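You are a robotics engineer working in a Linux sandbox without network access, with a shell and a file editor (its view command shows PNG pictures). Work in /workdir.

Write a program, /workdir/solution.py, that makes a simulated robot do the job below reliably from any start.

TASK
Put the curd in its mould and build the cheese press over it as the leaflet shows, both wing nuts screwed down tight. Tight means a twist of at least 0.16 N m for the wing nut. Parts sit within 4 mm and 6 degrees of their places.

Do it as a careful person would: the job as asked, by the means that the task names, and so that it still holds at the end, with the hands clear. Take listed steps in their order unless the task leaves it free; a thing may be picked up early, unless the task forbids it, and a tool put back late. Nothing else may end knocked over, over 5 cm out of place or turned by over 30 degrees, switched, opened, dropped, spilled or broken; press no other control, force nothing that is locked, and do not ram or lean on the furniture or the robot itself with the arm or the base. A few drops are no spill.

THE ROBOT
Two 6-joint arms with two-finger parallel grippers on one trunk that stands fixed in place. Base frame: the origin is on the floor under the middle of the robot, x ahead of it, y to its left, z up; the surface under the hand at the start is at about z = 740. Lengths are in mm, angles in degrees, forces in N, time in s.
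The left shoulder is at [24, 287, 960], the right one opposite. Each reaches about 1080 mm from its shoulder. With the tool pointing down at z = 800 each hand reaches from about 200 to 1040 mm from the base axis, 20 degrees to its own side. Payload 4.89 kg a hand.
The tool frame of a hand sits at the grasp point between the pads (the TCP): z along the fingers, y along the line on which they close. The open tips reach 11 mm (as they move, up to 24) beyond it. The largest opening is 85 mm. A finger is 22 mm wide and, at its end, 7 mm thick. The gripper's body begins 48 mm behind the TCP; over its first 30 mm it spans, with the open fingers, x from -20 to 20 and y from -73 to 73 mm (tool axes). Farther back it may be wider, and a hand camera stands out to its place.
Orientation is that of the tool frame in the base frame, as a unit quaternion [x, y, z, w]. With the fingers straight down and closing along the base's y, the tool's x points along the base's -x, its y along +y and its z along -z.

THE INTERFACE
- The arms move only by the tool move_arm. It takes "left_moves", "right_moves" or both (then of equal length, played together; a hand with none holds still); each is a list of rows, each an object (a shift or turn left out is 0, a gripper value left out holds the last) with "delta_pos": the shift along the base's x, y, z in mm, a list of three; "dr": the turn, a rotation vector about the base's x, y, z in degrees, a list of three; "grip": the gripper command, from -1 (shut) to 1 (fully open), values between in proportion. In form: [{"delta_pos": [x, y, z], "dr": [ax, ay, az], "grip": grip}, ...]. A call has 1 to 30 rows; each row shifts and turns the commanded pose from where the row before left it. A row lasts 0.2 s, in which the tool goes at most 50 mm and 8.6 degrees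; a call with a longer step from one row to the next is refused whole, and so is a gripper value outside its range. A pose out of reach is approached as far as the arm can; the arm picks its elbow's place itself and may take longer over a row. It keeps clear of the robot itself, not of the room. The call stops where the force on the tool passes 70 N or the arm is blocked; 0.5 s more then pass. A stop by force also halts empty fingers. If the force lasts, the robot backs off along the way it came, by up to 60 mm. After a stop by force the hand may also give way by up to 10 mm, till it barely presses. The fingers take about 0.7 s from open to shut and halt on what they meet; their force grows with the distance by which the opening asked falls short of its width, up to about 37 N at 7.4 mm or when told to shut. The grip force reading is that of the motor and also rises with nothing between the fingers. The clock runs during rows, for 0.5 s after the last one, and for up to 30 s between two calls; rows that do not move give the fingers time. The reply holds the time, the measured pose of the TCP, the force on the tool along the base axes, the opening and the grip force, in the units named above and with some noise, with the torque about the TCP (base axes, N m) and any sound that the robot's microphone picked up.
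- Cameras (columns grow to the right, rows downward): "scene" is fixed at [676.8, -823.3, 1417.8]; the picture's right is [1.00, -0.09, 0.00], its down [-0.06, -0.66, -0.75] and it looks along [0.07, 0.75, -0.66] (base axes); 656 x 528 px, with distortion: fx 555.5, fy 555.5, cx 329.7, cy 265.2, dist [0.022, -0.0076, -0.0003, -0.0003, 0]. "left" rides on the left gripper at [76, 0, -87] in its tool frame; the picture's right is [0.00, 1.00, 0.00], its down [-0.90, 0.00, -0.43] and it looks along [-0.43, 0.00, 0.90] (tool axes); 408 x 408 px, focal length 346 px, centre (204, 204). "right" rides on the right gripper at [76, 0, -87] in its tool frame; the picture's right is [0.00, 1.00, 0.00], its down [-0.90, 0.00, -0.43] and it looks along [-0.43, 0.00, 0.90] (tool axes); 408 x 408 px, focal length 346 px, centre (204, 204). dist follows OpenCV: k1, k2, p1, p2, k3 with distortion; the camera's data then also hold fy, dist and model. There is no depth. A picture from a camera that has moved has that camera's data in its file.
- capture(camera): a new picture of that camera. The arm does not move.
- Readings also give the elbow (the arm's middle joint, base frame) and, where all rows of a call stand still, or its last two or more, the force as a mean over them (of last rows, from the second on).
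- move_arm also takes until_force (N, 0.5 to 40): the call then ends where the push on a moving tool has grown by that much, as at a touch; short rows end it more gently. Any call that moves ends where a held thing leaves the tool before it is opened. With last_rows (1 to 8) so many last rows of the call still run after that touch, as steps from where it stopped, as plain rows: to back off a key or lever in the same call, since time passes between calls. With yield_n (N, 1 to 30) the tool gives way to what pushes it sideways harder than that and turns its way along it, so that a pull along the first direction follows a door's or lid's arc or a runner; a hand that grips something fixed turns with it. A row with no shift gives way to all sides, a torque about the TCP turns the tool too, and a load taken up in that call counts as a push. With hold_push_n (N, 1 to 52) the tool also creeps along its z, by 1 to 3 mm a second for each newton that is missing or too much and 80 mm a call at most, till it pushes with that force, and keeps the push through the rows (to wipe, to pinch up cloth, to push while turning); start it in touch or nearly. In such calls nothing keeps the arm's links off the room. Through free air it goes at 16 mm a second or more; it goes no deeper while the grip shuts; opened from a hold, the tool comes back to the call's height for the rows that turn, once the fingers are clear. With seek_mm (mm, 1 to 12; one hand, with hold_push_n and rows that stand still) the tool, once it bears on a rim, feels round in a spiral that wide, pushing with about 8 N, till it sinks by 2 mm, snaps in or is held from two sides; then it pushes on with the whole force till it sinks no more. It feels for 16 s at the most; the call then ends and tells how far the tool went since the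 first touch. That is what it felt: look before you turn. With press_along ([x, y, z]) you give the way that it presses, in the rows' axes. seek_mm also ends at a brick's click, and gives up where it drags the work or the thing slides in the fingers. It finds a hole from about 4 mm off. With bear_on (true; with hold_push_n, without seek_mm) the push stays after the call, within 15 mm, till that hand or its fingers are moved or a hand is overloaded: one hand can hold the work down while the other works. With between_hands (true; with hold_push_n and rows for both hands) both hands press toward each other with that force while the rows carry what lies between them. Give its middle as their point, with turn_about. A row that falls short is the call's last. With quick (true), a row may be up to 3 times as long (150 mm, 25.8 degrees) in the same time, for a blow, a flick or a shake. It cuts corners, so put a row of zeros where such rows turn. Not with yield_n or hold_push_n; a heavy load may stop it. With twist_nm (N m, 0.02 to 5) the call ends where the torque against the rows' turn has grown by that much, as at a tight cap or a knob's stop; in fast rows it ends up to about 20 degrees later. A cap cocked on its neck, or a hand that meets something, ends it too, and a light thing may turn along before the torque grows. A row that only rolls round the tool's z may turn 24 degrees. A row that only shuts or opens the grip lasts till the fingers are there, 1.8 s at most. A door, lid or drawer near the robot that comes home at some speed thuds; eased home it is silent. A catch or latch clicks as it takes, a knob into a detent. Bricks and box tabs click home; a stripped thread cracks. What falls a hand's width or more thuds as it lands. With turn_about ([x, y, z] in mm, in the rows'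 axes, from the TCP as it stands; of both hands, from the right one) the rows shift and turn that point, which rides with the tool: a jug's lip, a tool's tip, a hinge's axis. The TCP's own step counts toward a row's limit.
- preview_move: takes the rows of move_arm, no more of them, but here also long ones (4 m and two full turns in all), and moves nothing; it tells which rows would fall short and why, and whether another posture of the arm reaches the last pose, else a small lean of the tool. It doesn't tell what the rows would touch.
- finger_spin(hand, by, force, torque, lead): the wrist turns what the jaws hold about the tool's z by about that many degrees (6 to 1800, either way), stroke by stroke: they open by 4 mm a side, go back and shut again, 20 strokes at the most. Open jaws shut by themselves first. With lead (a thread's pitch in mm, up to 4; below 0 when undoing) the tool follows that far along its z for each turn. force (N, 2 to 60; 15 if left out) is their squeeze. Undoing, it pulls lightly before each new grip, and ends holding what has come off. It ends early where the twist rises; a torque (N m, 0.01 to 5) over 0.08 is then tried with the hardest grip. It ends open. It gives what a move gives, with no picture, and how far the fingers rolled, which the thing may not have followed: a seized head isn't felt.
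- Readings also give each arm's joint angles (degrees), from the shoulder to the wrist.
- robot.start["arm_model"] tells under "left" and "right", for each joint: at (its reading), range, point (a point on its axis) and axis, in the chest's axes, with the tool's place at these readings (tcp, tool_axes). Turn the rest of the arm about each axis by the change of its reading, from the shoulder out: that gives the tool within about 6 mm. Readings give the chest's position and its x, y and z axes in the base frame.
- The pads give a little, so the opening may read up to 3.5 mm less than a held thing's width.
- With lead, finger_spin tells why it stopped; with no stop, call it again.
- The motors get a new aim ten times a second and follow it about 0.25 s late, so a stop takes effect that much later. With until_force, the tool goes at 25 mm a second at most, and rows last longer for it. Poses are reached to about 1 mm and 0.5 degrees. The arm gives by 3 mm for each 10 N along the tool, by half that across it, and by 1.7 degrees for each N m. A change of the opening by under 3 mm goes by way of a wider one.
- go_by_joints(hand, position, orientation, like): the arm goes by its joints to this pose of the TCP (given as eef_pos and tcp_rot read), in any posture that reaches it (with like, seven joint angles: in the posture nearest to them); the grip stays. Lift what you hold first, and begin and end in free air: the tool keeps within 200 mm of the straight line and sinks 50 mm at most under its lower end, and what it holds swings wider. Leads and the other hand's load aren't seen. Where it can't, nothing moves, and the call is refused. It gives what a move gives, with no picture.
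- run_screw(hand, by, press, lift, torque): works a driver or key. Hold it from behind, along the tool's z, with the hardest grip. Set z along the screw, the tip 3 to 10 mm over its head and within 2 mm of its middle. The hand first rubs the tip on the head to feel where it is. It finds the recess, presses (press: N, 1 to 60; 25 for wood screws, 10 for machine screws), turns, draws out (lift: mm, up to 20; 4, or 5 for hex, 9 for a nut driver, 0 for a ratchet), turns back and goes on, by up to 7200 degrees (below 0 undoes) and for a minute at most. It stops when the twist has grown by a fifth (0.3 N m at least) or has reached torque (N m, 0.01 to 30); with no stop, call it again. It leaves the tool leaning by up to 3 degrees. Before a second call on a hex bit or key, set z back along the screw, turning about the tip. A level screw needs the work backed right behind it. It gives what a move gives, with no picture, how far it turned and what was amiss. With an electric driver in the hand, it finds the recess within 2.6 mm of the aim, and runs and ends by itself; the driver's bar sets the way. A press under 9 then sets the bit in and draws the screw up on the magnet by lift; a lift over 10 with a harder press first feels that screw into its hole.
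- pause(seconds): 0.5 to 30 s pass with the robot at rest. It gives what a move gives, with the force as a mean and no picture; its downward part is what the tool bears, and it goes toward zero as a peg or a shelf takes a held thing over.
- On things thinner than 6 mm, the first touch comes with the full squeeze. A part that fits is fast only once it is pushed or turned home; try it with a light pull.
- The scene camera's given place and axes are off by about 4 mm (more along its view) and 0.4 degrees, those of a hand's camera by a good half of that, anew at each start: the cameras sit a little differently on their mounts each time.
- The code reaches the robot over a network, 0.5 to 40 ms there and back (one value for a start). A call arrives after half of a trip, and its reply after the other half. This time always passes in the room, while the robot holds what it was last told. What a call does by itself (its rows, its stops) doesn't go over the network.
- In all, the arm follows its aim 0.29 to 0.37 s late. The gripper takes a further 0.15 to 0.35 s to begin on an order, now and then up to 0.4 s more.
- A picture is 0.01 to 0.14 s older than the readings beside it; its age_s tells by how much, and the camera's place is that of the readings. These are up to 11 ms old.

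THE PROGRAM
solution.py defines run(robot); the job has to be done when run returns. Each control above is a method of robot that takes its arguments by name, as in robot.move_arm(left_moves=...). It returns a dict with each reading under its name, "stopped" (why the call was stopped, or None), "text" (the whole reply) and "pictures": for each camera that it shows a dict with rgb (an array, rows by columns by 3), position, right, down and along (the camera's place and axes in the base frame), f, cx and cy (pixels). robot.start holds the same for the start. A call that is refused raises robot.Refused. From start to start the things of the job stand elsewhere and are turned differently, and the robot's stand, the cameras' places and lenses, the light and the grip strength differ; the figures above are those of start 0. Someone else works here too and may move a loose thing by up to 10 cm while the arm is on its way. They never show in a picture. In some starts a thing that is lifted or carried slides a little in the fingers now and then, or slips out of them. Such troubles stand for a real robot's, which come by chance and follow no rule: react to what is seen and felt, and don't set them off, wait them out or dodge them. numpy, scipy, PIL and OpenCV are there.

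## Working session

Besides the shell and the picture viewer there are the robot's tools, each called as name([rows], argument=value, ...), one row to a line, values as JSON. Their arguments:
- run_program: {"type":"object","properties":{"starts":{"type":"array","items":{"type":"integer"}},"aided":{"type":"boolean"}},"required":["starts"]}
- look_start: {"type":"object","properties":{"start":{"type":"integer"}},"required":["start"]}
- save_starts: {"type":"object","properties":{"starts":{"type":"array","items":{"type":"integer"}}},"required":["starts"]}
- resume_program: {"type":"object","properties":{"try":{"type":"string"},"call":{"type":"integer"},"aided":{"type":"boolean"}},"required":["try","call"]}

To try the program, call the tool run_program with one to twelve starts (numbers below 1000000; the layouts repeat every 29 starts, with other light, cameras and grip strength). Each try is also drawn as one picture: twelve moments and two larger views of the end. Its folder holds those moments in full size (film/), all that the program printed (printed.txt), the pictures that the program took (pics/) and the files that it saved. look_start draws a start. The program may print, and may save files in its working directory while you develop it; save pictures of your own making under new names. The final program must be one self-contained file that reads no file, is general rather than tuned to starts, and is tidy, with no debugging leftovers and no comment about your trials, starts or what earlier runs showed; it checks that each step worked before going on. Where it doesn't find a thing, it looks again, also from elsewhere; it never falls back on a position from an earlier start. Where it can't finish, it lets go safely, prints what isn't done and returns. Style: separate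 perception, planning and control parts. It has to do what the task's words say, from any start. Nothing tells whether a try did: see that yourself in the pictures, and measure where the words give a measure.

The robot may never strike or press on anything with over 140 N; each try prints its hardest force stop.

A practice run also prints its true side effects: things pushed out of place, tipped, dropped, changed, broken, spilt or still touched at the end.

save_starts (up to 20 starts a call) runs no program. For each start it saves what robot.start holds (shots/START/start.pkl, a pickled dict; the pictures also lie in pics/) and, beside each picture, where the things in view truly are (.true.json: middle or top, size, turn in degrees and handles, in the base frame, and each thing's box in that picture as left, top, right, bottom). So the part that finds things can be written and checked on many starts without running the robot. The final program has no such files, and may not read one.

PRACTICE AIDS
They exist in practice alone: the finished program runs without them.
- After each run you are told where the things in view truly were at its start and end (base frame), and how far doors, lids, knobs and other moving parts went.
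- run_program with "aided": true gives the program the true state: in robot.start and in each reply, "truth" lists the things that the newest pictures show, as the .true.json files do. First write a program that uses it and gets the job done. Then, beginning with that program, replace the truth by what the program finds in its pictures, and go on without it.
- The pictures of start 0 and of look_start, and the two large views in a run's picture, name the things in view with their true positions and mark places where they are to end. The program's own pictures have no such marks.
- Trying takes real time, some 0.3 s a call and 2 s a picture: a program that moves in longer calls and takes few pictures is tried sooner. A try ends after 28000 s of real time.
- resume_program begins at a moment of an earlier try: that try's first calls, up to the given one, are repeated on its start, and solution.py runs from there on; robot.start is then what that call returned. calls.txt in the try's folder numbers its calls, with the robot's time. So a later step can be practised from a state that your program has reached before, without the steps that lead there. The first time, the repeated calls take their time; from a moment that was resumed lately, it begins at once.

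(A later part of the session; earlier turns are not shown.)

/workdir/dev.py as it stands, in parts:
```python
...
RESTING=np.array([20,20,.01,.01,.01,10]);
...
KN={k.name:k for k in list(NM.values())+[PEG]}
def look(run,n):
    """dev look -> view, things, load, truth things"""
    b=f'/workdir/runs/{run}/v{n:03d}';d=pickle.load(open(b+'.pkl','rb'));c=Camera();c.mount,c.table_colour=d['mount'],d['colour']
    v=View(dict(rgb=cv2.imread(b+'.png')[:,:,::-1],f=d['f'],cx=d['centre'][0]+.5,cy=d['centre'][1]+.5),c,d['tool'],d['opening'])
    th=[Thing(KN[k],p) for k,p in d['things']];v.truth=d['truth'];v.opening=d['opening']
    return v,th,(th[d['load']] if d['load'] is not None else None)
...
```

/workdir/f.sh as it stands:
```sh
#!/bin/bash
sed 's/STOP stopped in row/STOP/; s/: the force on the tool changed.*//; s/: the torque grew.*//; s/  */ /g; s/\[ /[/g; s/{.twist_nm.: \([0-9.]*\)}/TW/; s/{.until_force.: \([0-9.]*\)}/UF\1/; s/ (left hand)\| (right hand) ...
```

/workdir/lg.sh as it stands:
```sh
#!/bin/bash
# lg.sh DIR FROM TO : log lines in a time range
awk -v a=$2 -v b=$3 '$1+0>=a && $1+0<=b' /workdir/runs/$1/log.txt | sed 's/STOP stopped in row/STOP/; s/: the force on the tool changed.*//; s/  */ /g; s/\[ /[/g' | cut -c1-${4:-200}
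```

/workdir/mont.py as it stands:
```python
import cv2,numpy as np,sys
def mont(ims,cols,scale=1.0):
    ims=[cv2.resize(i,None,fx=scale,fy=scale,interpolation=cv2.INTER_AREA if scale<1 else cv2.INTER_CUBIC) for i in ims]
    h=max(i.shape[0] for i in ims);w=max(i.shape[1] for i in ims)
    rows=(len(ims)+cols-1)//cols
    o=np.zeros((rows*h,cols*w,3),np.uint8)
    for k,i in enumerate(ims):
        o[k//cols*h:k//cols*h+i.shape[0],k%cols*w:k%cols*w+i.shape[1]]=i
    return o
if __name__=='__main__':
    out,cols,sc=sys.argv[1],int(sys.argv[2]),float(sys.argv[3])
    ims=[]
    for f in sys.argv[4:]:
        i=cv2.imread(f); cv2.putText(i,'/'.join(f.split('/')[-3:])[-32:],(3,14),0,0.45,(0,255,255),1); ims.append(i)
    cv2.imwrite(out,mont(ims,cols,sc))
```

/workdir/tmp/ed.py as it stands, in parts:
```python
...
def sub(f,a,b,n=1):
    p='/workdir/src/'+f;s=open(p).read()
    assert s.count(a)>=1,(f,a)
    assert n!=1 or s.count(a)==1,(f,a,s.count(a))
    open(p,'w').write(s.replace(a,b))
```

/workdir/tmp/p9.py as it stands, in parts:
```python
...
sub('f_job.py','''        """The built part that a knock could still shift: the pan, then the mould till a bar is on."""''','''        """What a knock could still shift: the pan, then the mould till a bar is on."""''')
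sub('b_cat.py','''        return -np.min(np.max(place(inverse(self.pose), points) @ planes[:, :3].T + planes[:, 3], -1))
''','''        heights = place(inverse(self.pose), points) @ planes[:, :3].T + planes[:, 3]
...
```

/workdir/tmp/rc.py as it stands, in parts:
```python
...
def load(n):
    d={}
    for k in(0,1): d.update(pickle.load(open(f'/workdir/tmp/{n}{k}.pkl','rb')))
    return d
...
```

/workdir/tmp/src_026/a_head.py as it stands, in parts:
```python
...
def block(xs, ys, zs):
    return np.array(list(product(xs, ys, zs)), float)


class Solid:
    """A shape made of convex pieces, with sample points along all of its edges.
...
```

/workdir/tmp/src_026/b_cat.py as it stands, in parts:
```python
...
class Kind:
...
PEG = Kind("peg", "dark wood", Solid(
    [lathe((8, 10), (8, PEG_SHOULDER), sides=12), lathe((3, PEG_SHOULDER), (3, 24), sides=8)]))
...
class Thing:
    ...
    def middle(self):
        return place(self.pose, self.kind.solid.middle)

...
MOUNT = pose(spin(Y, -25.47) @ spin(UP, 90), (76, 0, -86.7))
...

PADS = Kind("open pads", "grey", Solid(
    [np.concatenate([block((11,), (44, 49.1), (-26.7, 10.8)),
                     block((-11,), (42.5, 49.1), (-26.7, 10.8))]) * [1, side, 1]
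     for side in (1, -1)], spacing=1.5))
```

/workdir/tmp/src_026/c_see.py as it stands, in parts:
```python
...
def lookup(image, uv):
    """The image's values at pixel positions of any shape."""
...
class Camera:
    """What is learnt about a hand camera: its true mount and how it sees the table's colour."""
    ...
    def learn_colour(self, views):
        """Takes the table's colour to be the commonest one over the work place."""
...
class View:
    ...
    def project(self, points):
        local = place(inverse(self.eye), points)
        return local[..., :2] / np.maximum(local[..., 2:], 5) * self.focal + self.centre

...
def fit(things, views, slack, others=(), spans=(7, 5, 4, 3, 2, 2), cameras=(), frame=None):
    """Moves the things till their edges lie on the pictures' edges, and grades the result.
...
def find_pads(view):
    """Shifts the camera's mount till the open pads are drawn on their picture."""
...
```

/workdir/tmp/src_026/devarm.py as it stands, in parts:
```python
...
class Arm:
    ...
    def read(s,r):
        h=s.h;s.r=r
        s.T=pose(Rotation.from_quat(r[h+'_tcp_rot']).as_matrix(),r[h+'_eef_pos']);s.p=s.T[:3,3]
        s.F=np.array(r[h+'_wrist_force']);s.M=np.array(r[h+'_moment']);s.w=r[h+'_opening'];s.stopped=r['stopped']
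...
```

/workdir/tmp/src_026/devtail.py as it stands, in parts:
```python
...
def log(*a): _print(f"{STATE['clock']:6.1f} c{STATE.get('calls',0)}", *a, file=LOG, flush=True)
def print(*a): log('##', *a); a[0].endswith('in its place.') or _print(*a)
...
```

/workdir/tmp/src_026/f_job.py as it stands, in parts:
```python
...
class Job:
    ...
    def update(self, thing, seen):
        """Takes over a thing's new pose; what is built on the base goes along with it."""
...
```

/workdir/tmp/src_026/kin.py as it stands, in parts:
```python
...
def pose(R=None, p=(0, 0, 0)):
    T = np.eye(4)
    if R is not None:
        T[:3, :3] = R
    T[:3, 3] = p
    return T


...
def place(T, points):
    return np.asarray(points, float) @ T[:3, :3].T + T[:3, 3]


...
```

View /workdir/tmp/a.png

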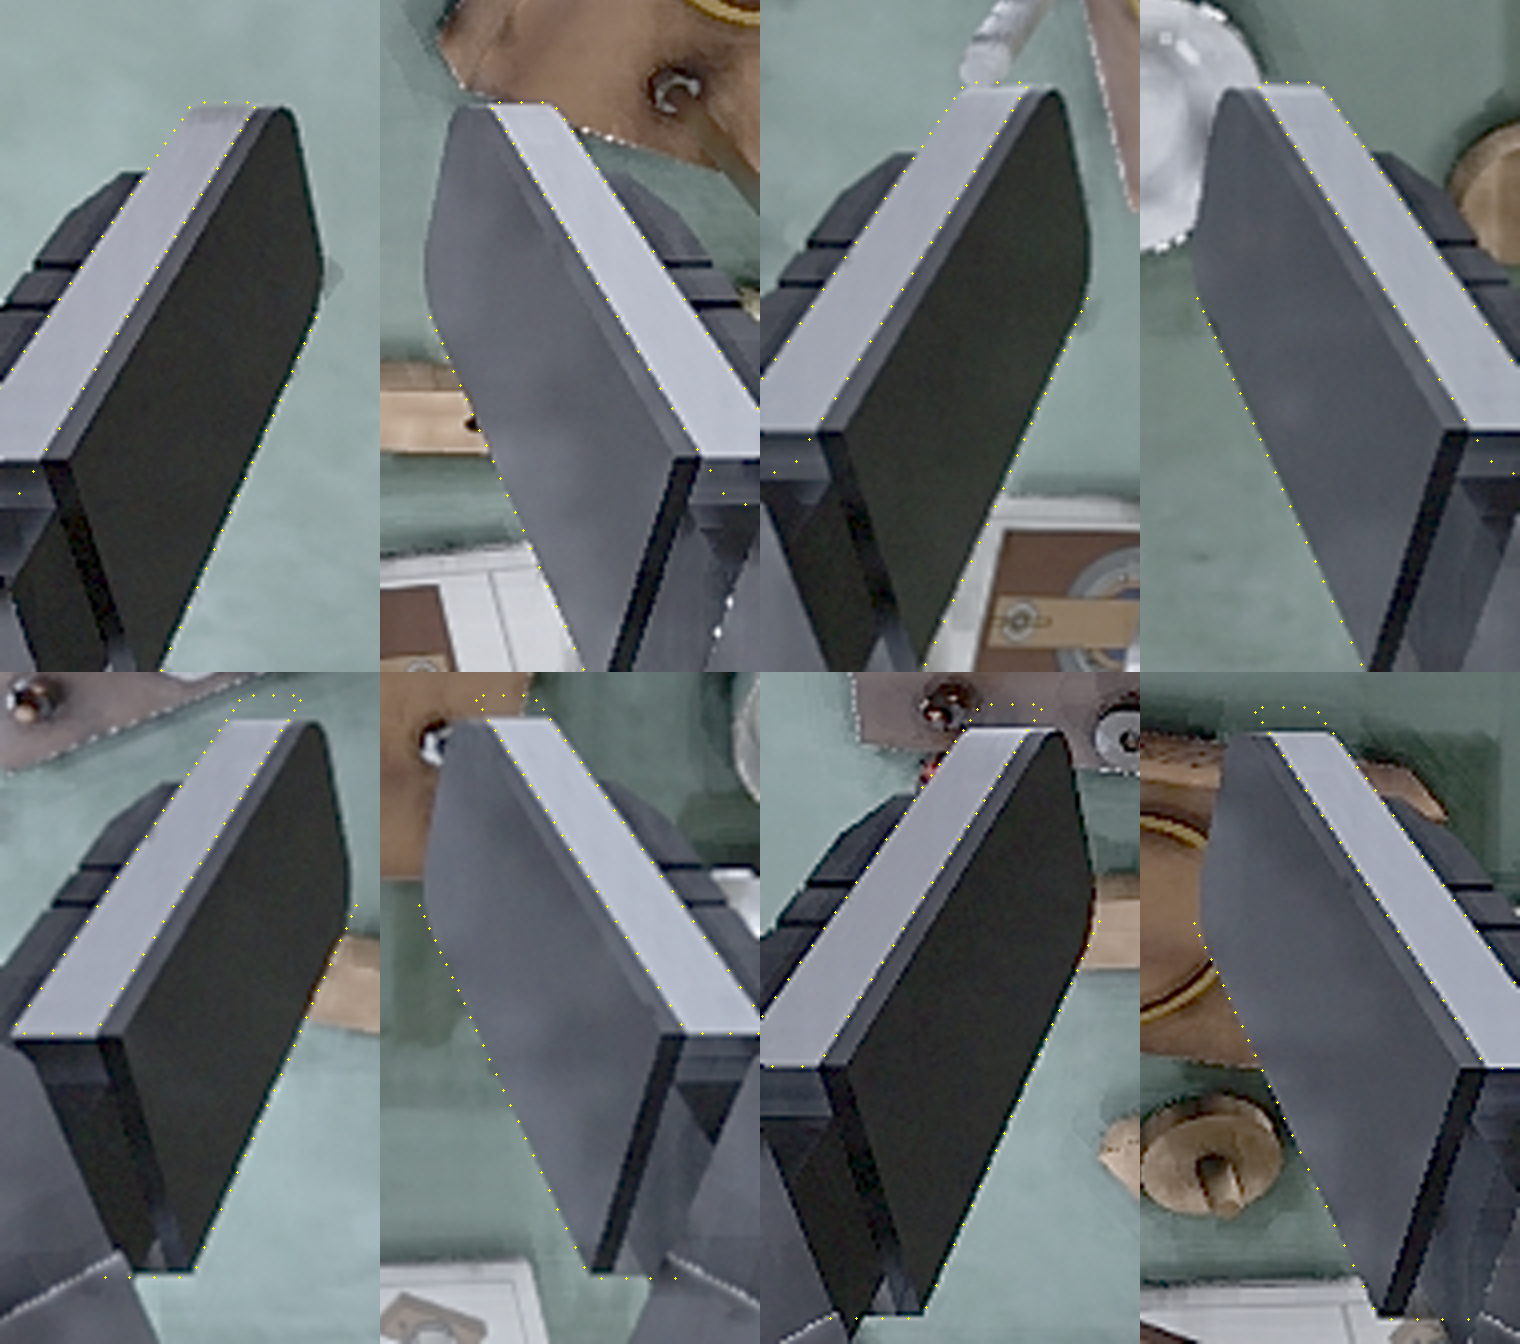

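```bash
cd /workdir && cat > tmp/pd2.py <<'E'
exec(open('dev.py').read())
rows=[r for r in pickle.load(open('tmp/zb.pkl','rb')) if abs(r[0])<.6 and r[1]>'020'];out=[]
for r in rows:
    run,side=r[1],r[2]
    M=MOUNT@pose(Rotation.from_rotvec(r[5],degrees=True).as_matrix(),r[4]);prof=0;prof2=0
    zs=np.arange(4,13,.1);zs2=np.arange(-30,-23,.1)
    for n in (range(1,5) if side=='left' else range(5,9)):
        v=look(run,n)[0];v.camera.mount=M
        def pr(zs):
            P=np.array([[[11,s*y,z] for s in(1,-1) for y in(45.3,46.5,47.8)] for z in zs]);g=np.log(lookup(v.texture,v.project(place(v.tool,P)))[...,0]+20);return np.abs(np.gradient(g,axis=0)).mean(axis=1)
        prof=prof+pr(zs);prof2=prof2+pr(zs2)
    out.append((zs[prof.argmax()],zs2[prof2.argmax()],r[0]))
print(np.median(out,axis=0),np.std(out,axis=0),len(out))
E
export OMP_NUM_THREADS=1; python3 tmp/pd2.py; cat tmp/sv.py
```

```text
[  7.5  -26.9   -0.09] [0.24 0.12 0.16] 65
"""offline survey check on the first 8 looks of runs"""
exec(open('dev.py').read())
for run in sys.argv[1:]:
    L=[look(run,n)[0] for n in range(1,9)];t0=time.time()
    for part in (L[:4],L[4:]):
        c=Camera()
        for v in part: v.camera=c
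        c.learn_colour(part);find_pads(part[0])
    truth={}
    for v in L:
        for u in v.truth:
            if u['name'] in NM: truth[(u['name'],tuple(u['centre']))]=u
    wanted={k:1 for k in (BASE,BOARD,SAUCER,PAN,MOULD,CURD,FOLLOWER,PUSHER)};wanted.update({BAR:2,WASHER:2})
    b=Bench(L);b.enter_standing(wanted,L);b.enter_fixtures(L);out=[];left=list(truth.values())
    for t in b.things:
        if t.kind is PEG: continue
        c=[u for u in left if NM[u['name']] is t.kind and apart(u['centre'],t.middle)<6]
        if c: left.remove(c[0]);t.quality<0.56 and out.append(f'{t.kind.name}:{t.quality:.2f}')
        else: out.append(f'FALSE {t.kind.name} {t.middle} {t.quality:.2f}')
    for u in left:
        k=NM[u['name']];g=b.fresh_guesses(k,L);r=[i for i,x in enumerate(g) if apart(x.middle,u['centre'])<25]
        if k not in (SPRING,NUT) or not r or r[0]>0: out.append(f"{k.name}#{r[0] if r else 'NONE'}") if not(r and r[0]==1 and k in(SPRING,NUT) and any(NM[w['name']] is k and apart(g[0].middle,w['centre'])<25 for w in left if w is not u)) else 0
        b.things.append(tthing(u))
    print(run,f'{time.time()-t0:.0f}s room min {min(b.at(b.room,np.array(u["centre"])) for u in truth.values()):.0f}',' '.join(out),flush=True)
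```

```bash
cd /workdir && python3 - <<'E'
import sys;sys.path.insert(0,'tmp')
from ed import sub
sub('b_cat.py','''PADS = Kind("open pads", "grey", Solid(
    [np.concatenate([block((11,), (44, 49.1), (-26.7, 10.8)),
                     block((-11,), (42.5, 49.1), (-26.7, 10.8))]) * [1, side, 1]''','''PADS = Kind("open pads, short of their rounded tips", "grey", Solid(
    [np.concatenate([block((11,), (44, 49.1), (-26.8, 7.6)),
                     block((-11,), (42.5, 49.1), (-26.8, 7.6))]) * [1, side, 1]''')
E
cat > tmp/cal.py <<'E'
exec(open('dev.py').read())
from collections import defaultdict
D={}
for k in(0,1): D.update(pickle.load(open(f'tmp/all{k}.pkl','rb')))
runs=sorted({r for r,n in D})[int(sys.argv[1])::2];res=[]
for run in runs:
    lg=open(f'runs/{run}/log.txt').read().split('> search')[0]
    if lg.count('look v')!=14: continue
    C={'left':Camera(),'right':Camera()};side=lambda n:pickle.load(open(f'runs/{run}/v{n:03d}.pkl','rb'))['side']
    def view(n):
        v=look(run,n)[0];v.camera=C[side(n)];return v
    V=[view(n) for n in range(1,15)]
    for part in (V[:4],V[4:8]): part[0].camera.learn_colour(part);find_pads(part[0])
    first={s:c.mount for s,c in C.items()}
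    th=[t for t in look(run,9)[1]]
    fit([t for t in th if t.kind is not PEG],V,RESTING,th,spans=(5,4,3,3,2,2),cameras=list(C.values()))
    G=defaultdict(list)
    for (r_,n),r in D.items():
        if r_!=run or not r['real'] or r['u']['tilt']>1 or r['kind'] not in('spring','wing nut') or r['q']<.6 or len(G[side(n)])>2: continue
        t=Thing(KN[r['kind']],r['pose'].copy());t.pose[2,3]=r['u']['foot_top_z'][0];fit([t],[view(k) for k in r['ns']],np.array([5,5,8,.01,.01,10]),look(run,n)[1],spans=(4,3,2,2));G[side(n)].append(t.middle[2]-r['u']['centre'][2])
    for s,z in G.items():
        if z: res.append((float(np.median(z)),run,s,float(np.linalg.norm((first[s]-C[s].mount)[:3,3]))))
pickle.dump(res,open(f'tmp/cal{sys.argv[1]}.pkl','wb'))
E
export OMP_NUM_THREADS=1 OPENBLAS_NUM_THREADS=1; (timeout 560 python3 tmp/cal.py 0 & timeout 560 python3 tmp/cal.py 1; wait); python3 -c "
import pickle,numpy as np
r=sorted(pickle.load(open('tmp/cal0.pkl','rb'))+pickle.load(open('tmp/cal1.pkl','rb')));print(len(r),np.histogram([x[0] for x in r],bins=np.arange(-4,4.1,.5))[0]);print(r[:3],r[-3:]);print(np.percentile([x[3] for x in r],[50,90,100]))"
```

```text
113 [ 0  0  0  0  0  0  1 66 46  0  0  0  0  0  0  0]
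[(-0.5160753823297455, '024_start204', 'left', 0.3951831709661443), (-0.4432399036667789, '026_start208', 'right', 0.139961892593704), (-0.3949701867651356, '021_start104', 'right', 0.4912036565284585)] [(0.33159087115916464, '024_start91', 'right', 0.4762129208061267), (0.33187968588026706, '019_start2', 'right', 1.0177218911099268), (0.3790548477953166, '021_start92', 'left', 0.9665848469370669)]
[0.59388322 1.01710532 1.2658181 ]
```

```bash
cd /workdir && cat > ev.sh <<'E'
#!/bin/bash
# ev.sh RUN_startN FROM [TO] : events
grep "## \|recognise\|relocate\|> pinch\|> lay_out\|> set_down\|> put_on\|> slide" /workdir/runs/$1/log.txt | awk -v a=$2 -v b=${3:-99999} '$1+0>=a && $1+0<=b' | sed 's/^ *//; s/  */ /g; s/\[ /[/g; s/recognise [0-9.]*s/rec/' | cut -c1-140
E
chmod +x ev.sh; ./lg.sh 026_start222 1660 1700 | ./f.sh 170 | head -24; echo ---218; ./ev.sh 026_start218 690
```

```text
1660.4 c907 r n11 d[23.5 -21. -28.6] a0.1 UF5 -> [511.4 -179.8 766.4] F[0.3 -0.6 0.1] M[0.01, 0.01, 0.02] w61.4 g0.1 
1661.4 c909 look v192 [511.3 -179.8 766.3] F[-1.1 -0.1 0.3] M[-0.01, 0.0, -0.01]
1661.4 c909 refit wing nut q0.71 [524.1 -192.2 747.3] z752.5 tilt118.7 yaw-132.5 | err[0.1 -0.2 0.3] foot735.0 tilt119 yaw48.0
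1662.3 c910 r n1 d[1. -1.5 -1.8] a0.1 -> [512.5 -181.6 764.6] F[0.5 0.4 -0.4] M[0.03, 0.0, 0.01] w61.4 g0.0 
1664.7 c911 r n7 d[0. 0. 0.] -> [512.5 -181.6 765. ] F[-0.4 -0.2 0. ] M[0.01, 0.0, 0.01] w41.9 g27.3 
1666.1 c912 r n4 d[0. 0. 15.] UF9.0 -> [512.8 -181.8 779.2] F[-0.1 0.2 0. ] M[-0.02, -0.02, 0.02] w41.9 g26.6 
1666.1 c912 > set_down 
1672.8 c913 r n30 d[60.5 -182.5 40. ] a106.5 -> [572.3 -365.1 820. ] F[0.8 0. -0.6] M[-0.03, 0.0, 0.03] w41.9 g26.4 
1674.0 c914 r n3 d[2.2 -6.8 -27.5] a4.4 -> [574.9 -371.7 792.4] F[0.1 0.7 -0.8] M[0.01, -0.03, 0.04] w41.9 g26.4 
1675.0 c916 look v193 [575. -371.8 792.2] F[0.5 -0.7 -0.1] M[0.01, 0.01, 0.0]
1675.0 c916 refit_held wing nut q0.86 [559.1 -357.6 782.4] z771.6 tilt10.1 yaw-132.1 | err[0.1 0.4 -0.6] foot771.0 tilt11 yaw48.0
1675.9 c917 r n1 d[0.6 0.3 -3.7] a0.3 -> [575. -371.8 788.5] F[-0.9 0.8 0. ] M[0.03, -0.01, -0.01] w41.9 g27.0 
1678.3 c918 r n8 d[0. 0. -30.] UF3.0 -> [574.5 -371.5 761.3] F[0.7 0.1 0.1] M[0.0, 0.01, -0.01] w30.6 g0.0 STOP 8
1679.8 c919 ## The wing nut has slipped from the fingers.
1682.8 c921 r n7 d[0. 0. 25.] UF9.0 -> [574.5 -371.7 786.7] F[0.6 0.5 -0.2] M[-0.01, -0.04, 0.03] w4.0 g23.8 
1682.8 c921 ## The wing nut has slipped from the fingers.
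1685.8 c923 r n7 d[0. 0. 25.] UF9.0 -> [575. -371.3 812.1] F[0.2 -0.6 -0.3] M[0.0, 0.0, 0.0] w4.0 g24.1 
1685.8 c923 ## The wing nut has slipped from the fingers.
1688.8 c925 r n7 d[0. 0. 25.] UF9.0 -> [575. -371.1 837. ] F[0.5 0.4 0.3] M[-0.03, 0.02, 0.02] w4.0 g24.1 
1688.8 c925 ## The wing nut has slipped from the fingers.
1691.8 c927 r n7 d[0. 0. 25.] UF9.0 -> [574.8 -371.1 862.1] F[0.3 0.2 -0.1] M[0.02, 0.01, -0.01] w4.0 g24.1 
1691.8 c927 ## The wing nut has slipped from the fingers.
1694.8 c929 r n7 d[0. 0. 25.] UF9.0 -> [575.4 -371.9 887.6] F[0.1 -0.6 -0.6] M[-0.02, 0.0, 0.0] w4.0 g23.9 
1694.8 c929 ## The wing nut has slipped from the fingers.
---218
701.4 c377 > put_on spring
701.4 c377 ## DROP spring at row 13/14
707.5 c378 ## The spring has slipped from the fingers.
729.7 c390 rec spring q0.81 [735.2 -128.4 913.8] z899.8 tilt0.0 yaw150.2 | err[0.2 -0.4 -0.2] foot900.0 tilt0 yaw-58.0
758.1 c408 rec spring q0.80 [735. -128.3 914. ] z900.0 tilt0.0 yaw-73.5 | err[0. -0.3 0. ] foot900.0 tilt0 yaw-58.0
758.1 c408 > pinch spring w18/36 lean0
777.2 c418 > put_on spring
777.2 c418 ## DROP spring at row 7/11
782.3 c419 ## The spring has slipped from the fingers.
804.4 c431 rec spring q0.82 [724.2 -136.8 914. ] z900.0 tilt0.0 yaw54.7 | err[0.2 0.2 -0. ] foot900.0 tilt0 yaw-75.0
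833.6 c449 rec spring q0.79 [724.4 -136.8 913.3] z899.3 tilt0.0 yaw123.8 | err[0.4 0.2 -0.7] foot900.0 tilt0 yaw-75.0
833.6 c449 > lay_out spring
833.6 c449 > pinch spring w18/36 lean34
856.2 c461 > set_down 
856.2 c461 ## DROP spring at row 3/25
860.1 c462 ## The spring has slipped from the fingers.
894.7 c483 rec spring q0.82 [588.3 -161.7 754. ] z740.0 tilt0.0 yaw8.7 | err[0.3 0.3 -0. ] foot740.0 tilt180 yaw88.0
894.7 c483 > pinch spring w18/36 lean0
917.8 c497 > put_on spring
917.8 c497 ## The spring sits badly in the fingers.
921.0 c499 > set_down 
956.2 c517 rec spring q0.77 [608.8 -40.1 754. ] z740.0 tilt0.0 yaw135.7
956.2 c517 > pinch spring w18/36 lean0
977.9 c530 > put_on spring
977.9 c530 ## The spring sits badly in the fingers.
981.0 c532 > set_down 
1021.7 c550 rec spring q0.82 [616. 0.4 754. ] z740.0 tilt0.0 yaw50.3 | err[0. -0.6 0. ] foot740.0 tilt180 yaw83.0
1021.7 c550 > pinch spring w18/36 lean0
1049.5 c563 > put_on spring
1049.5 c563 ## The spring sits badly in the fingers.
1052.7 c565 > set_down 
1052.7 c565 ## DROP spring at row 8/10
1061.3 c566 ## The spring has slipped from the fingers.
1096.4 c587 rec spring q0.82 [609.4 -38.1 754. ] z740.0 tilt0.0 yaw5.1 | err[0.4 -0.1 -0. ] foot740.0 tilt180 yaw80.0
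1096.4 c587 > pinch spring w18/36 lean0
1119.0 c600 > put_on spring
1119.0 c600 ## The spring sits badly in the fingers.
1119.0 c600 ## The job has to stop: a step has failed too often.
1122.2 c602 > set_down 
1164.8 c620 rec spring q0.82 [616.8 0.3 754. ] z740.0 tilt0.0 yaw7.5 | err[-0.2 0.3 0. ] foot740.0 tilt180 yaw82.0
1173.1 c621 ## Not done: fitting a spring, fitting a spring, fitting a bar, fitting a washer, fitting a washer, fitting a wing nut, fitting 
```

```bash
cd /workdir && echo ---216; ./ev.sh 026_start216 300 | grep -v "set_down" | cut -c1-125 | head -44; echo ---219; ./ev.sh 026_start219 1370 | cut -c1-135 | head -40
```

```text
---216
312.9 c154 rec pan q0.77 [858.9 153.5 783.5] z773.3 tilt3.9 yaw86.9 | err[-0.1 0.5 -2.5] foot772.0 tilt3 yaw92.0
312.9 c154 > lay_out pan
312.9 c154 > pinch pan w4/23 lean44
347.8 c168 ## DROP pan at row 13/30
353.7 c169 ## The pan has slipped from the fingers.
384.7 c190 rec pan q0.74 [982.9 -143.7 760. ] z770.1 tilt169.7 yaw-105.0 | err[-0.1 0.3 1. ] foot736.0 tilt170 yaw118.0
384.7 c190 > lay_out pan
384.7 c190 > pinch pan w4/23 lean30
399.0 c196 ## The pan is not between the fingers.
425.9 c214 rec pan q0.25 [974.8 -145.5 754.5] z744.3 tilt8.1 yaw13.9 | err[-7.2 -0.5 -4.5] foot736.0 tilt170 yaw120.0
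439.5 c223 rec pan q0.48 [1103.1 -96.2 789.7] z794.6 tilt118.4 yaw-6.8 | err[121.1 48.8 30.7] foot736.0 tilt170 yaw120.0
467.6 c234 rec pan q0.19 [736.7 261.3 805.6] z809.5 tilt112.2 yaw-31.5 | err[-245.3 406.3 46.6] foot736.0 tilt170 yaw120.0
525.4 c268 rec pan q0.32 [982. -145.5 763.8] z774.0 tilt172.2 yaw-158.0 | err[-0. -0.5 4.8] foot736.0 tilt170 yaw120.0
551.9 c280 rec pan q0.52 [1126.4 45.7 791.6] z792.5 tilt95.5 yaw179.8 | err[144.4 190.7 32.6] foot736.0 tilt170 yaw120.0
573.6 c290 rec pan q0.27 [561.5 618.9 788.3] z792.9 tilt116.9 yaw-27.8 | err[-420.5 763.9 29.3] foot736.0 tilt170 yaw120.0
632.0 c324 rec pan q0.29 [983.2 -146.4 763.8] z773.9 tilt170.9 yaw-15.8 | err[1.2 -1.4 4.8] foot736.0 tilt170 yaw120.0
660.9 c334 rec pan q0.25 [909.9 250.6 805.3] z807.8 tilt103.8 yaw-85.1 | err[-72.1 395.6 46.3] foot736.0 tilt170 yaw120.0
688.1 c345 rec pan q0.06 [561.4 -531.1 785.6] z792.6 tilt132.7 yaw36.0 | err[-420.6 -386.1 26.6] foot736.0 tilt170 yaw120.0
751.1 c380 rec pan q0.69 [981.9 -145.3 760.3] z770.3 tilt169.6 yaw112.7 | err[-0.1 -0.3 1.3] foot736.0 tilt170 yaw120.0
751.1 c380 > lay_out pan
751.1 c380 > pinch pan w4/23 lean29
763.8 c385 ## The pan is not between the fingers.
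790.2 c403 rec pan q0.72 [982.7 -144.2 760.2] z770.3 tilt169.9 yaw103.0 | err[0.7 -0.2 1.2] foot736.0 tilt170 yaw120.0
790.2 c403 > lay_out pan
790.2 c403 > pinch pan w4/23 lean32
803.9 c409 ## The pan is not between the fingers.
831.2 c427 rec pan q0.16 [1039.1 -140.6 796.1] z796.6 tilt92.9 yaw167.0 | err[58.1 4.4 37.1] foot736.0 tilt170 yaw122.0
845.0 c436 rec pan q0.50 [1106.1 -95.3 788.1] z793.2 tilt120.0 yaw32.3 | err[125.1 49.7 29.1] foot736.0 tilt170 yaw122.0
871.3 c447 rec pan q0.16 [743.7 231. 813.2] z816.7 tilt109.7 yaw-30.4 | err[-237.3 376. 54.2] foot736.0 tilt170 yaw122.0
932.3 c482 rec pan q0.33 [561.8 611.4 793.7] z794.8 tilt96.5 yaw-71.1 | err[-419.2 756.4 34.7] foot736.0 tilt170 yaw122.0
948.7 c491 rec pan q0.51 [1080.4 56.4 784. ] z792.0 tilt141.9 yaw-114.0 | err[99.4 201.4 25. ] foot736.0 tilt170 yaw122.0
976.4 c502 rec pan q0.04 [556. -394.4 750.2] z740.0 tilt0.0 yaw-3.9 | err[-425. -249.4 -8.8] foot736.0 tilt170 yaw122.0
1038.0 c537 rec pan q0.60 [1132.5 47.8 790.7] z794.8 tilt113.8 yaw-26.6 | err[151.5 192.8 31.7] foot736.0 tilt170 yaw122.0
1068.9 c548 rec pan q0.32 [928. 247.1 793.8] z793.7 tilt89.4 yaw174.5 | err[-53. 392.1 34.8] foot736.0 tilt170 yaw122.0
1137.2 c584 rec pan q0.41 [1140.8 67.6 791.3] z790.8 tilt87.6 yaw155.6 | err[159.8 212.6 32.3] foot736.0 tilt170 yaw122.0
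1163.0 c595 rec pan q0.48 [1124.7 8.8 789.7] z794.3 tilt117.0 yaw-3.9 | err[143.7 153.8 30.7] foot736.0 tilt170 yaw122.0
1184.0 c604 rec pan q0.12 [817.9 -167.5 800.7] z806.2 tilt122.3 yaw-92.2 | err[-163.1 -22.5 41.7] foot736.0 tilt170 yaw122.0
1184.0 c604 > lay_out pan
1184.0 c604 > lay_out spring
1184.0 c604 > pinch spring w18/36 lean44
1222.7 c620 ## DROP spring at row 6/20
1227.4 c621 ## The spring has slipped from the fingers.
1260.4 c642 rec spring q0.68 [987.7 181.7 747.8] z747.6 tilt89.2 yaw88.0 | err[-0.3 -0.3 -0.2] foot737.0 tilt90 yaw-91.0
1260.4 c642 > lay_out pan
---219
1371.7 c740 > put_on wing nut
1455.1 c785 ## The wing nut is in its place.
1455.1 c785 > lay_out wing nut
1455.1 c785 > pinch wing nut w42/61 lean7
1486.7 c799 ## The wing nut did not sit right in the fingers.
1516.9 c817 rec wing nut q0.76 [723.7 -51.9 749. ] z749.1 tilt90.4 yaw163.7 | err[-0.3 -0.9 1. ] foot734.0 tilt90 yaw-16.0
1516.9 c817 > lay_out wing nut
1516.9 c817 > pinch wing nut w42/61 lean8
1545.1 c832 ## The wing nut did not sit right in the fingers.
1574.8 c850 rec wing nut q0.76 [729.6 -52.2 748.5] z748.5 tilt89.8 yaw159.7 | err[-0.4 -0.2 0.5] foot734.0 tilt90 yaw-20.0
1574.8 c850 > lay_out wing nut
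1574.8 c850 > pinch wing nut w42/61 lean8
1598.8 c861 ## The wing nut did not sit right in the fingers.
1628.7 c879 rec wing nut q0.77 [736. -53.5 748.6] z748.5 tilt89.7 yaw156.8 | err[0. -0.5 0.6] foot734.0 tilt90 yaw-23.0
1628.7 c879 > lay_out wing nut
1628.7 c879 > pinch wing nut w42/61 lean8
1655.0 c892 ## The wing nut did not sit right in the fingers.
1683.4 c910 rec wing nut q0.76 [741.2 -54.2 748.2] z747.9 tilt88.4 yaw-27.1 | err[0.2 -0.2 0.2] foot734.0 tilt90 yaw-27.0
1683.4 c910 > lay_out wing nut
1683.4 c910 > pinch wing nut w42/61 lean7
1711.5 c923 ## The wing nut did not sit right in the fingers.
1741.9 c941 rec wing nut q0.77 [745.9 -55.7 748.3] z748.0 tilt88.4 yaw-30.2 | err[-0.1 -0.7 0.3] foot734.0 tilt90 yaw-30.0
1741.9 c941 > lay_out wing nut
1741.9 c941 > pinch wing nut w42/61 lean8
1778.0 c955 ## The wing nut did not sit right in the fingers.
1817.7 c975 rec wing nut q0.77 [751.9 -58.3 748.5] z748.5 tilt89.9 yaw-33.2 | err[-0.1 -0.3 0.5] foot734.0 tilt90 yaw-33.0
1817.7 c975 > lay_out wing nut
1817.7 c975 > pinch wing nut w42/61 lean12
1853.5 c992 ## The wing nut did not sit right in the fingers.
1894.5 c1012 rec wing nut q0.80 [758.8 -56.9 748. ] z753.0 tilt117.4 yaw139.6 | err[-0.2 0.1 1. ] foot735.0 tilt119 yaw-41.0
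1894.5 c1012 > lay_out wing nut
1894.5 c1012 > pinch wing nut w42/61 lean7
1919.2 c1025 > set_down 
1952.2 c1042 rec wing nut q0.77 [671.9 -54.7 748.1] z753.3 tilt118.4 yaw-61.0 | err[-0.1 -0.7 1.1] foot735.0 tilt119 yaw-61.0
1952.2 c1042 > lay_out wing nut
1952.2 c1042 > pinch wing nut w42/61 lean18
1975.1 c1053 > set_down 
2007.7 c1070 rec wing nut q0.78 [660.3 -93. 748.1] z753.4 tilt118.5 yaw-58.5 | err[-0.7 -0. 1.1] foot735.0 tilt119 yaw-59.0
2007.7 c1070 ## The job has to stop: a step has failed too often.
2016.1 c1071 ## Not done: fitting a wing nut, tightening a wing nut, tightening a wing nut.
```

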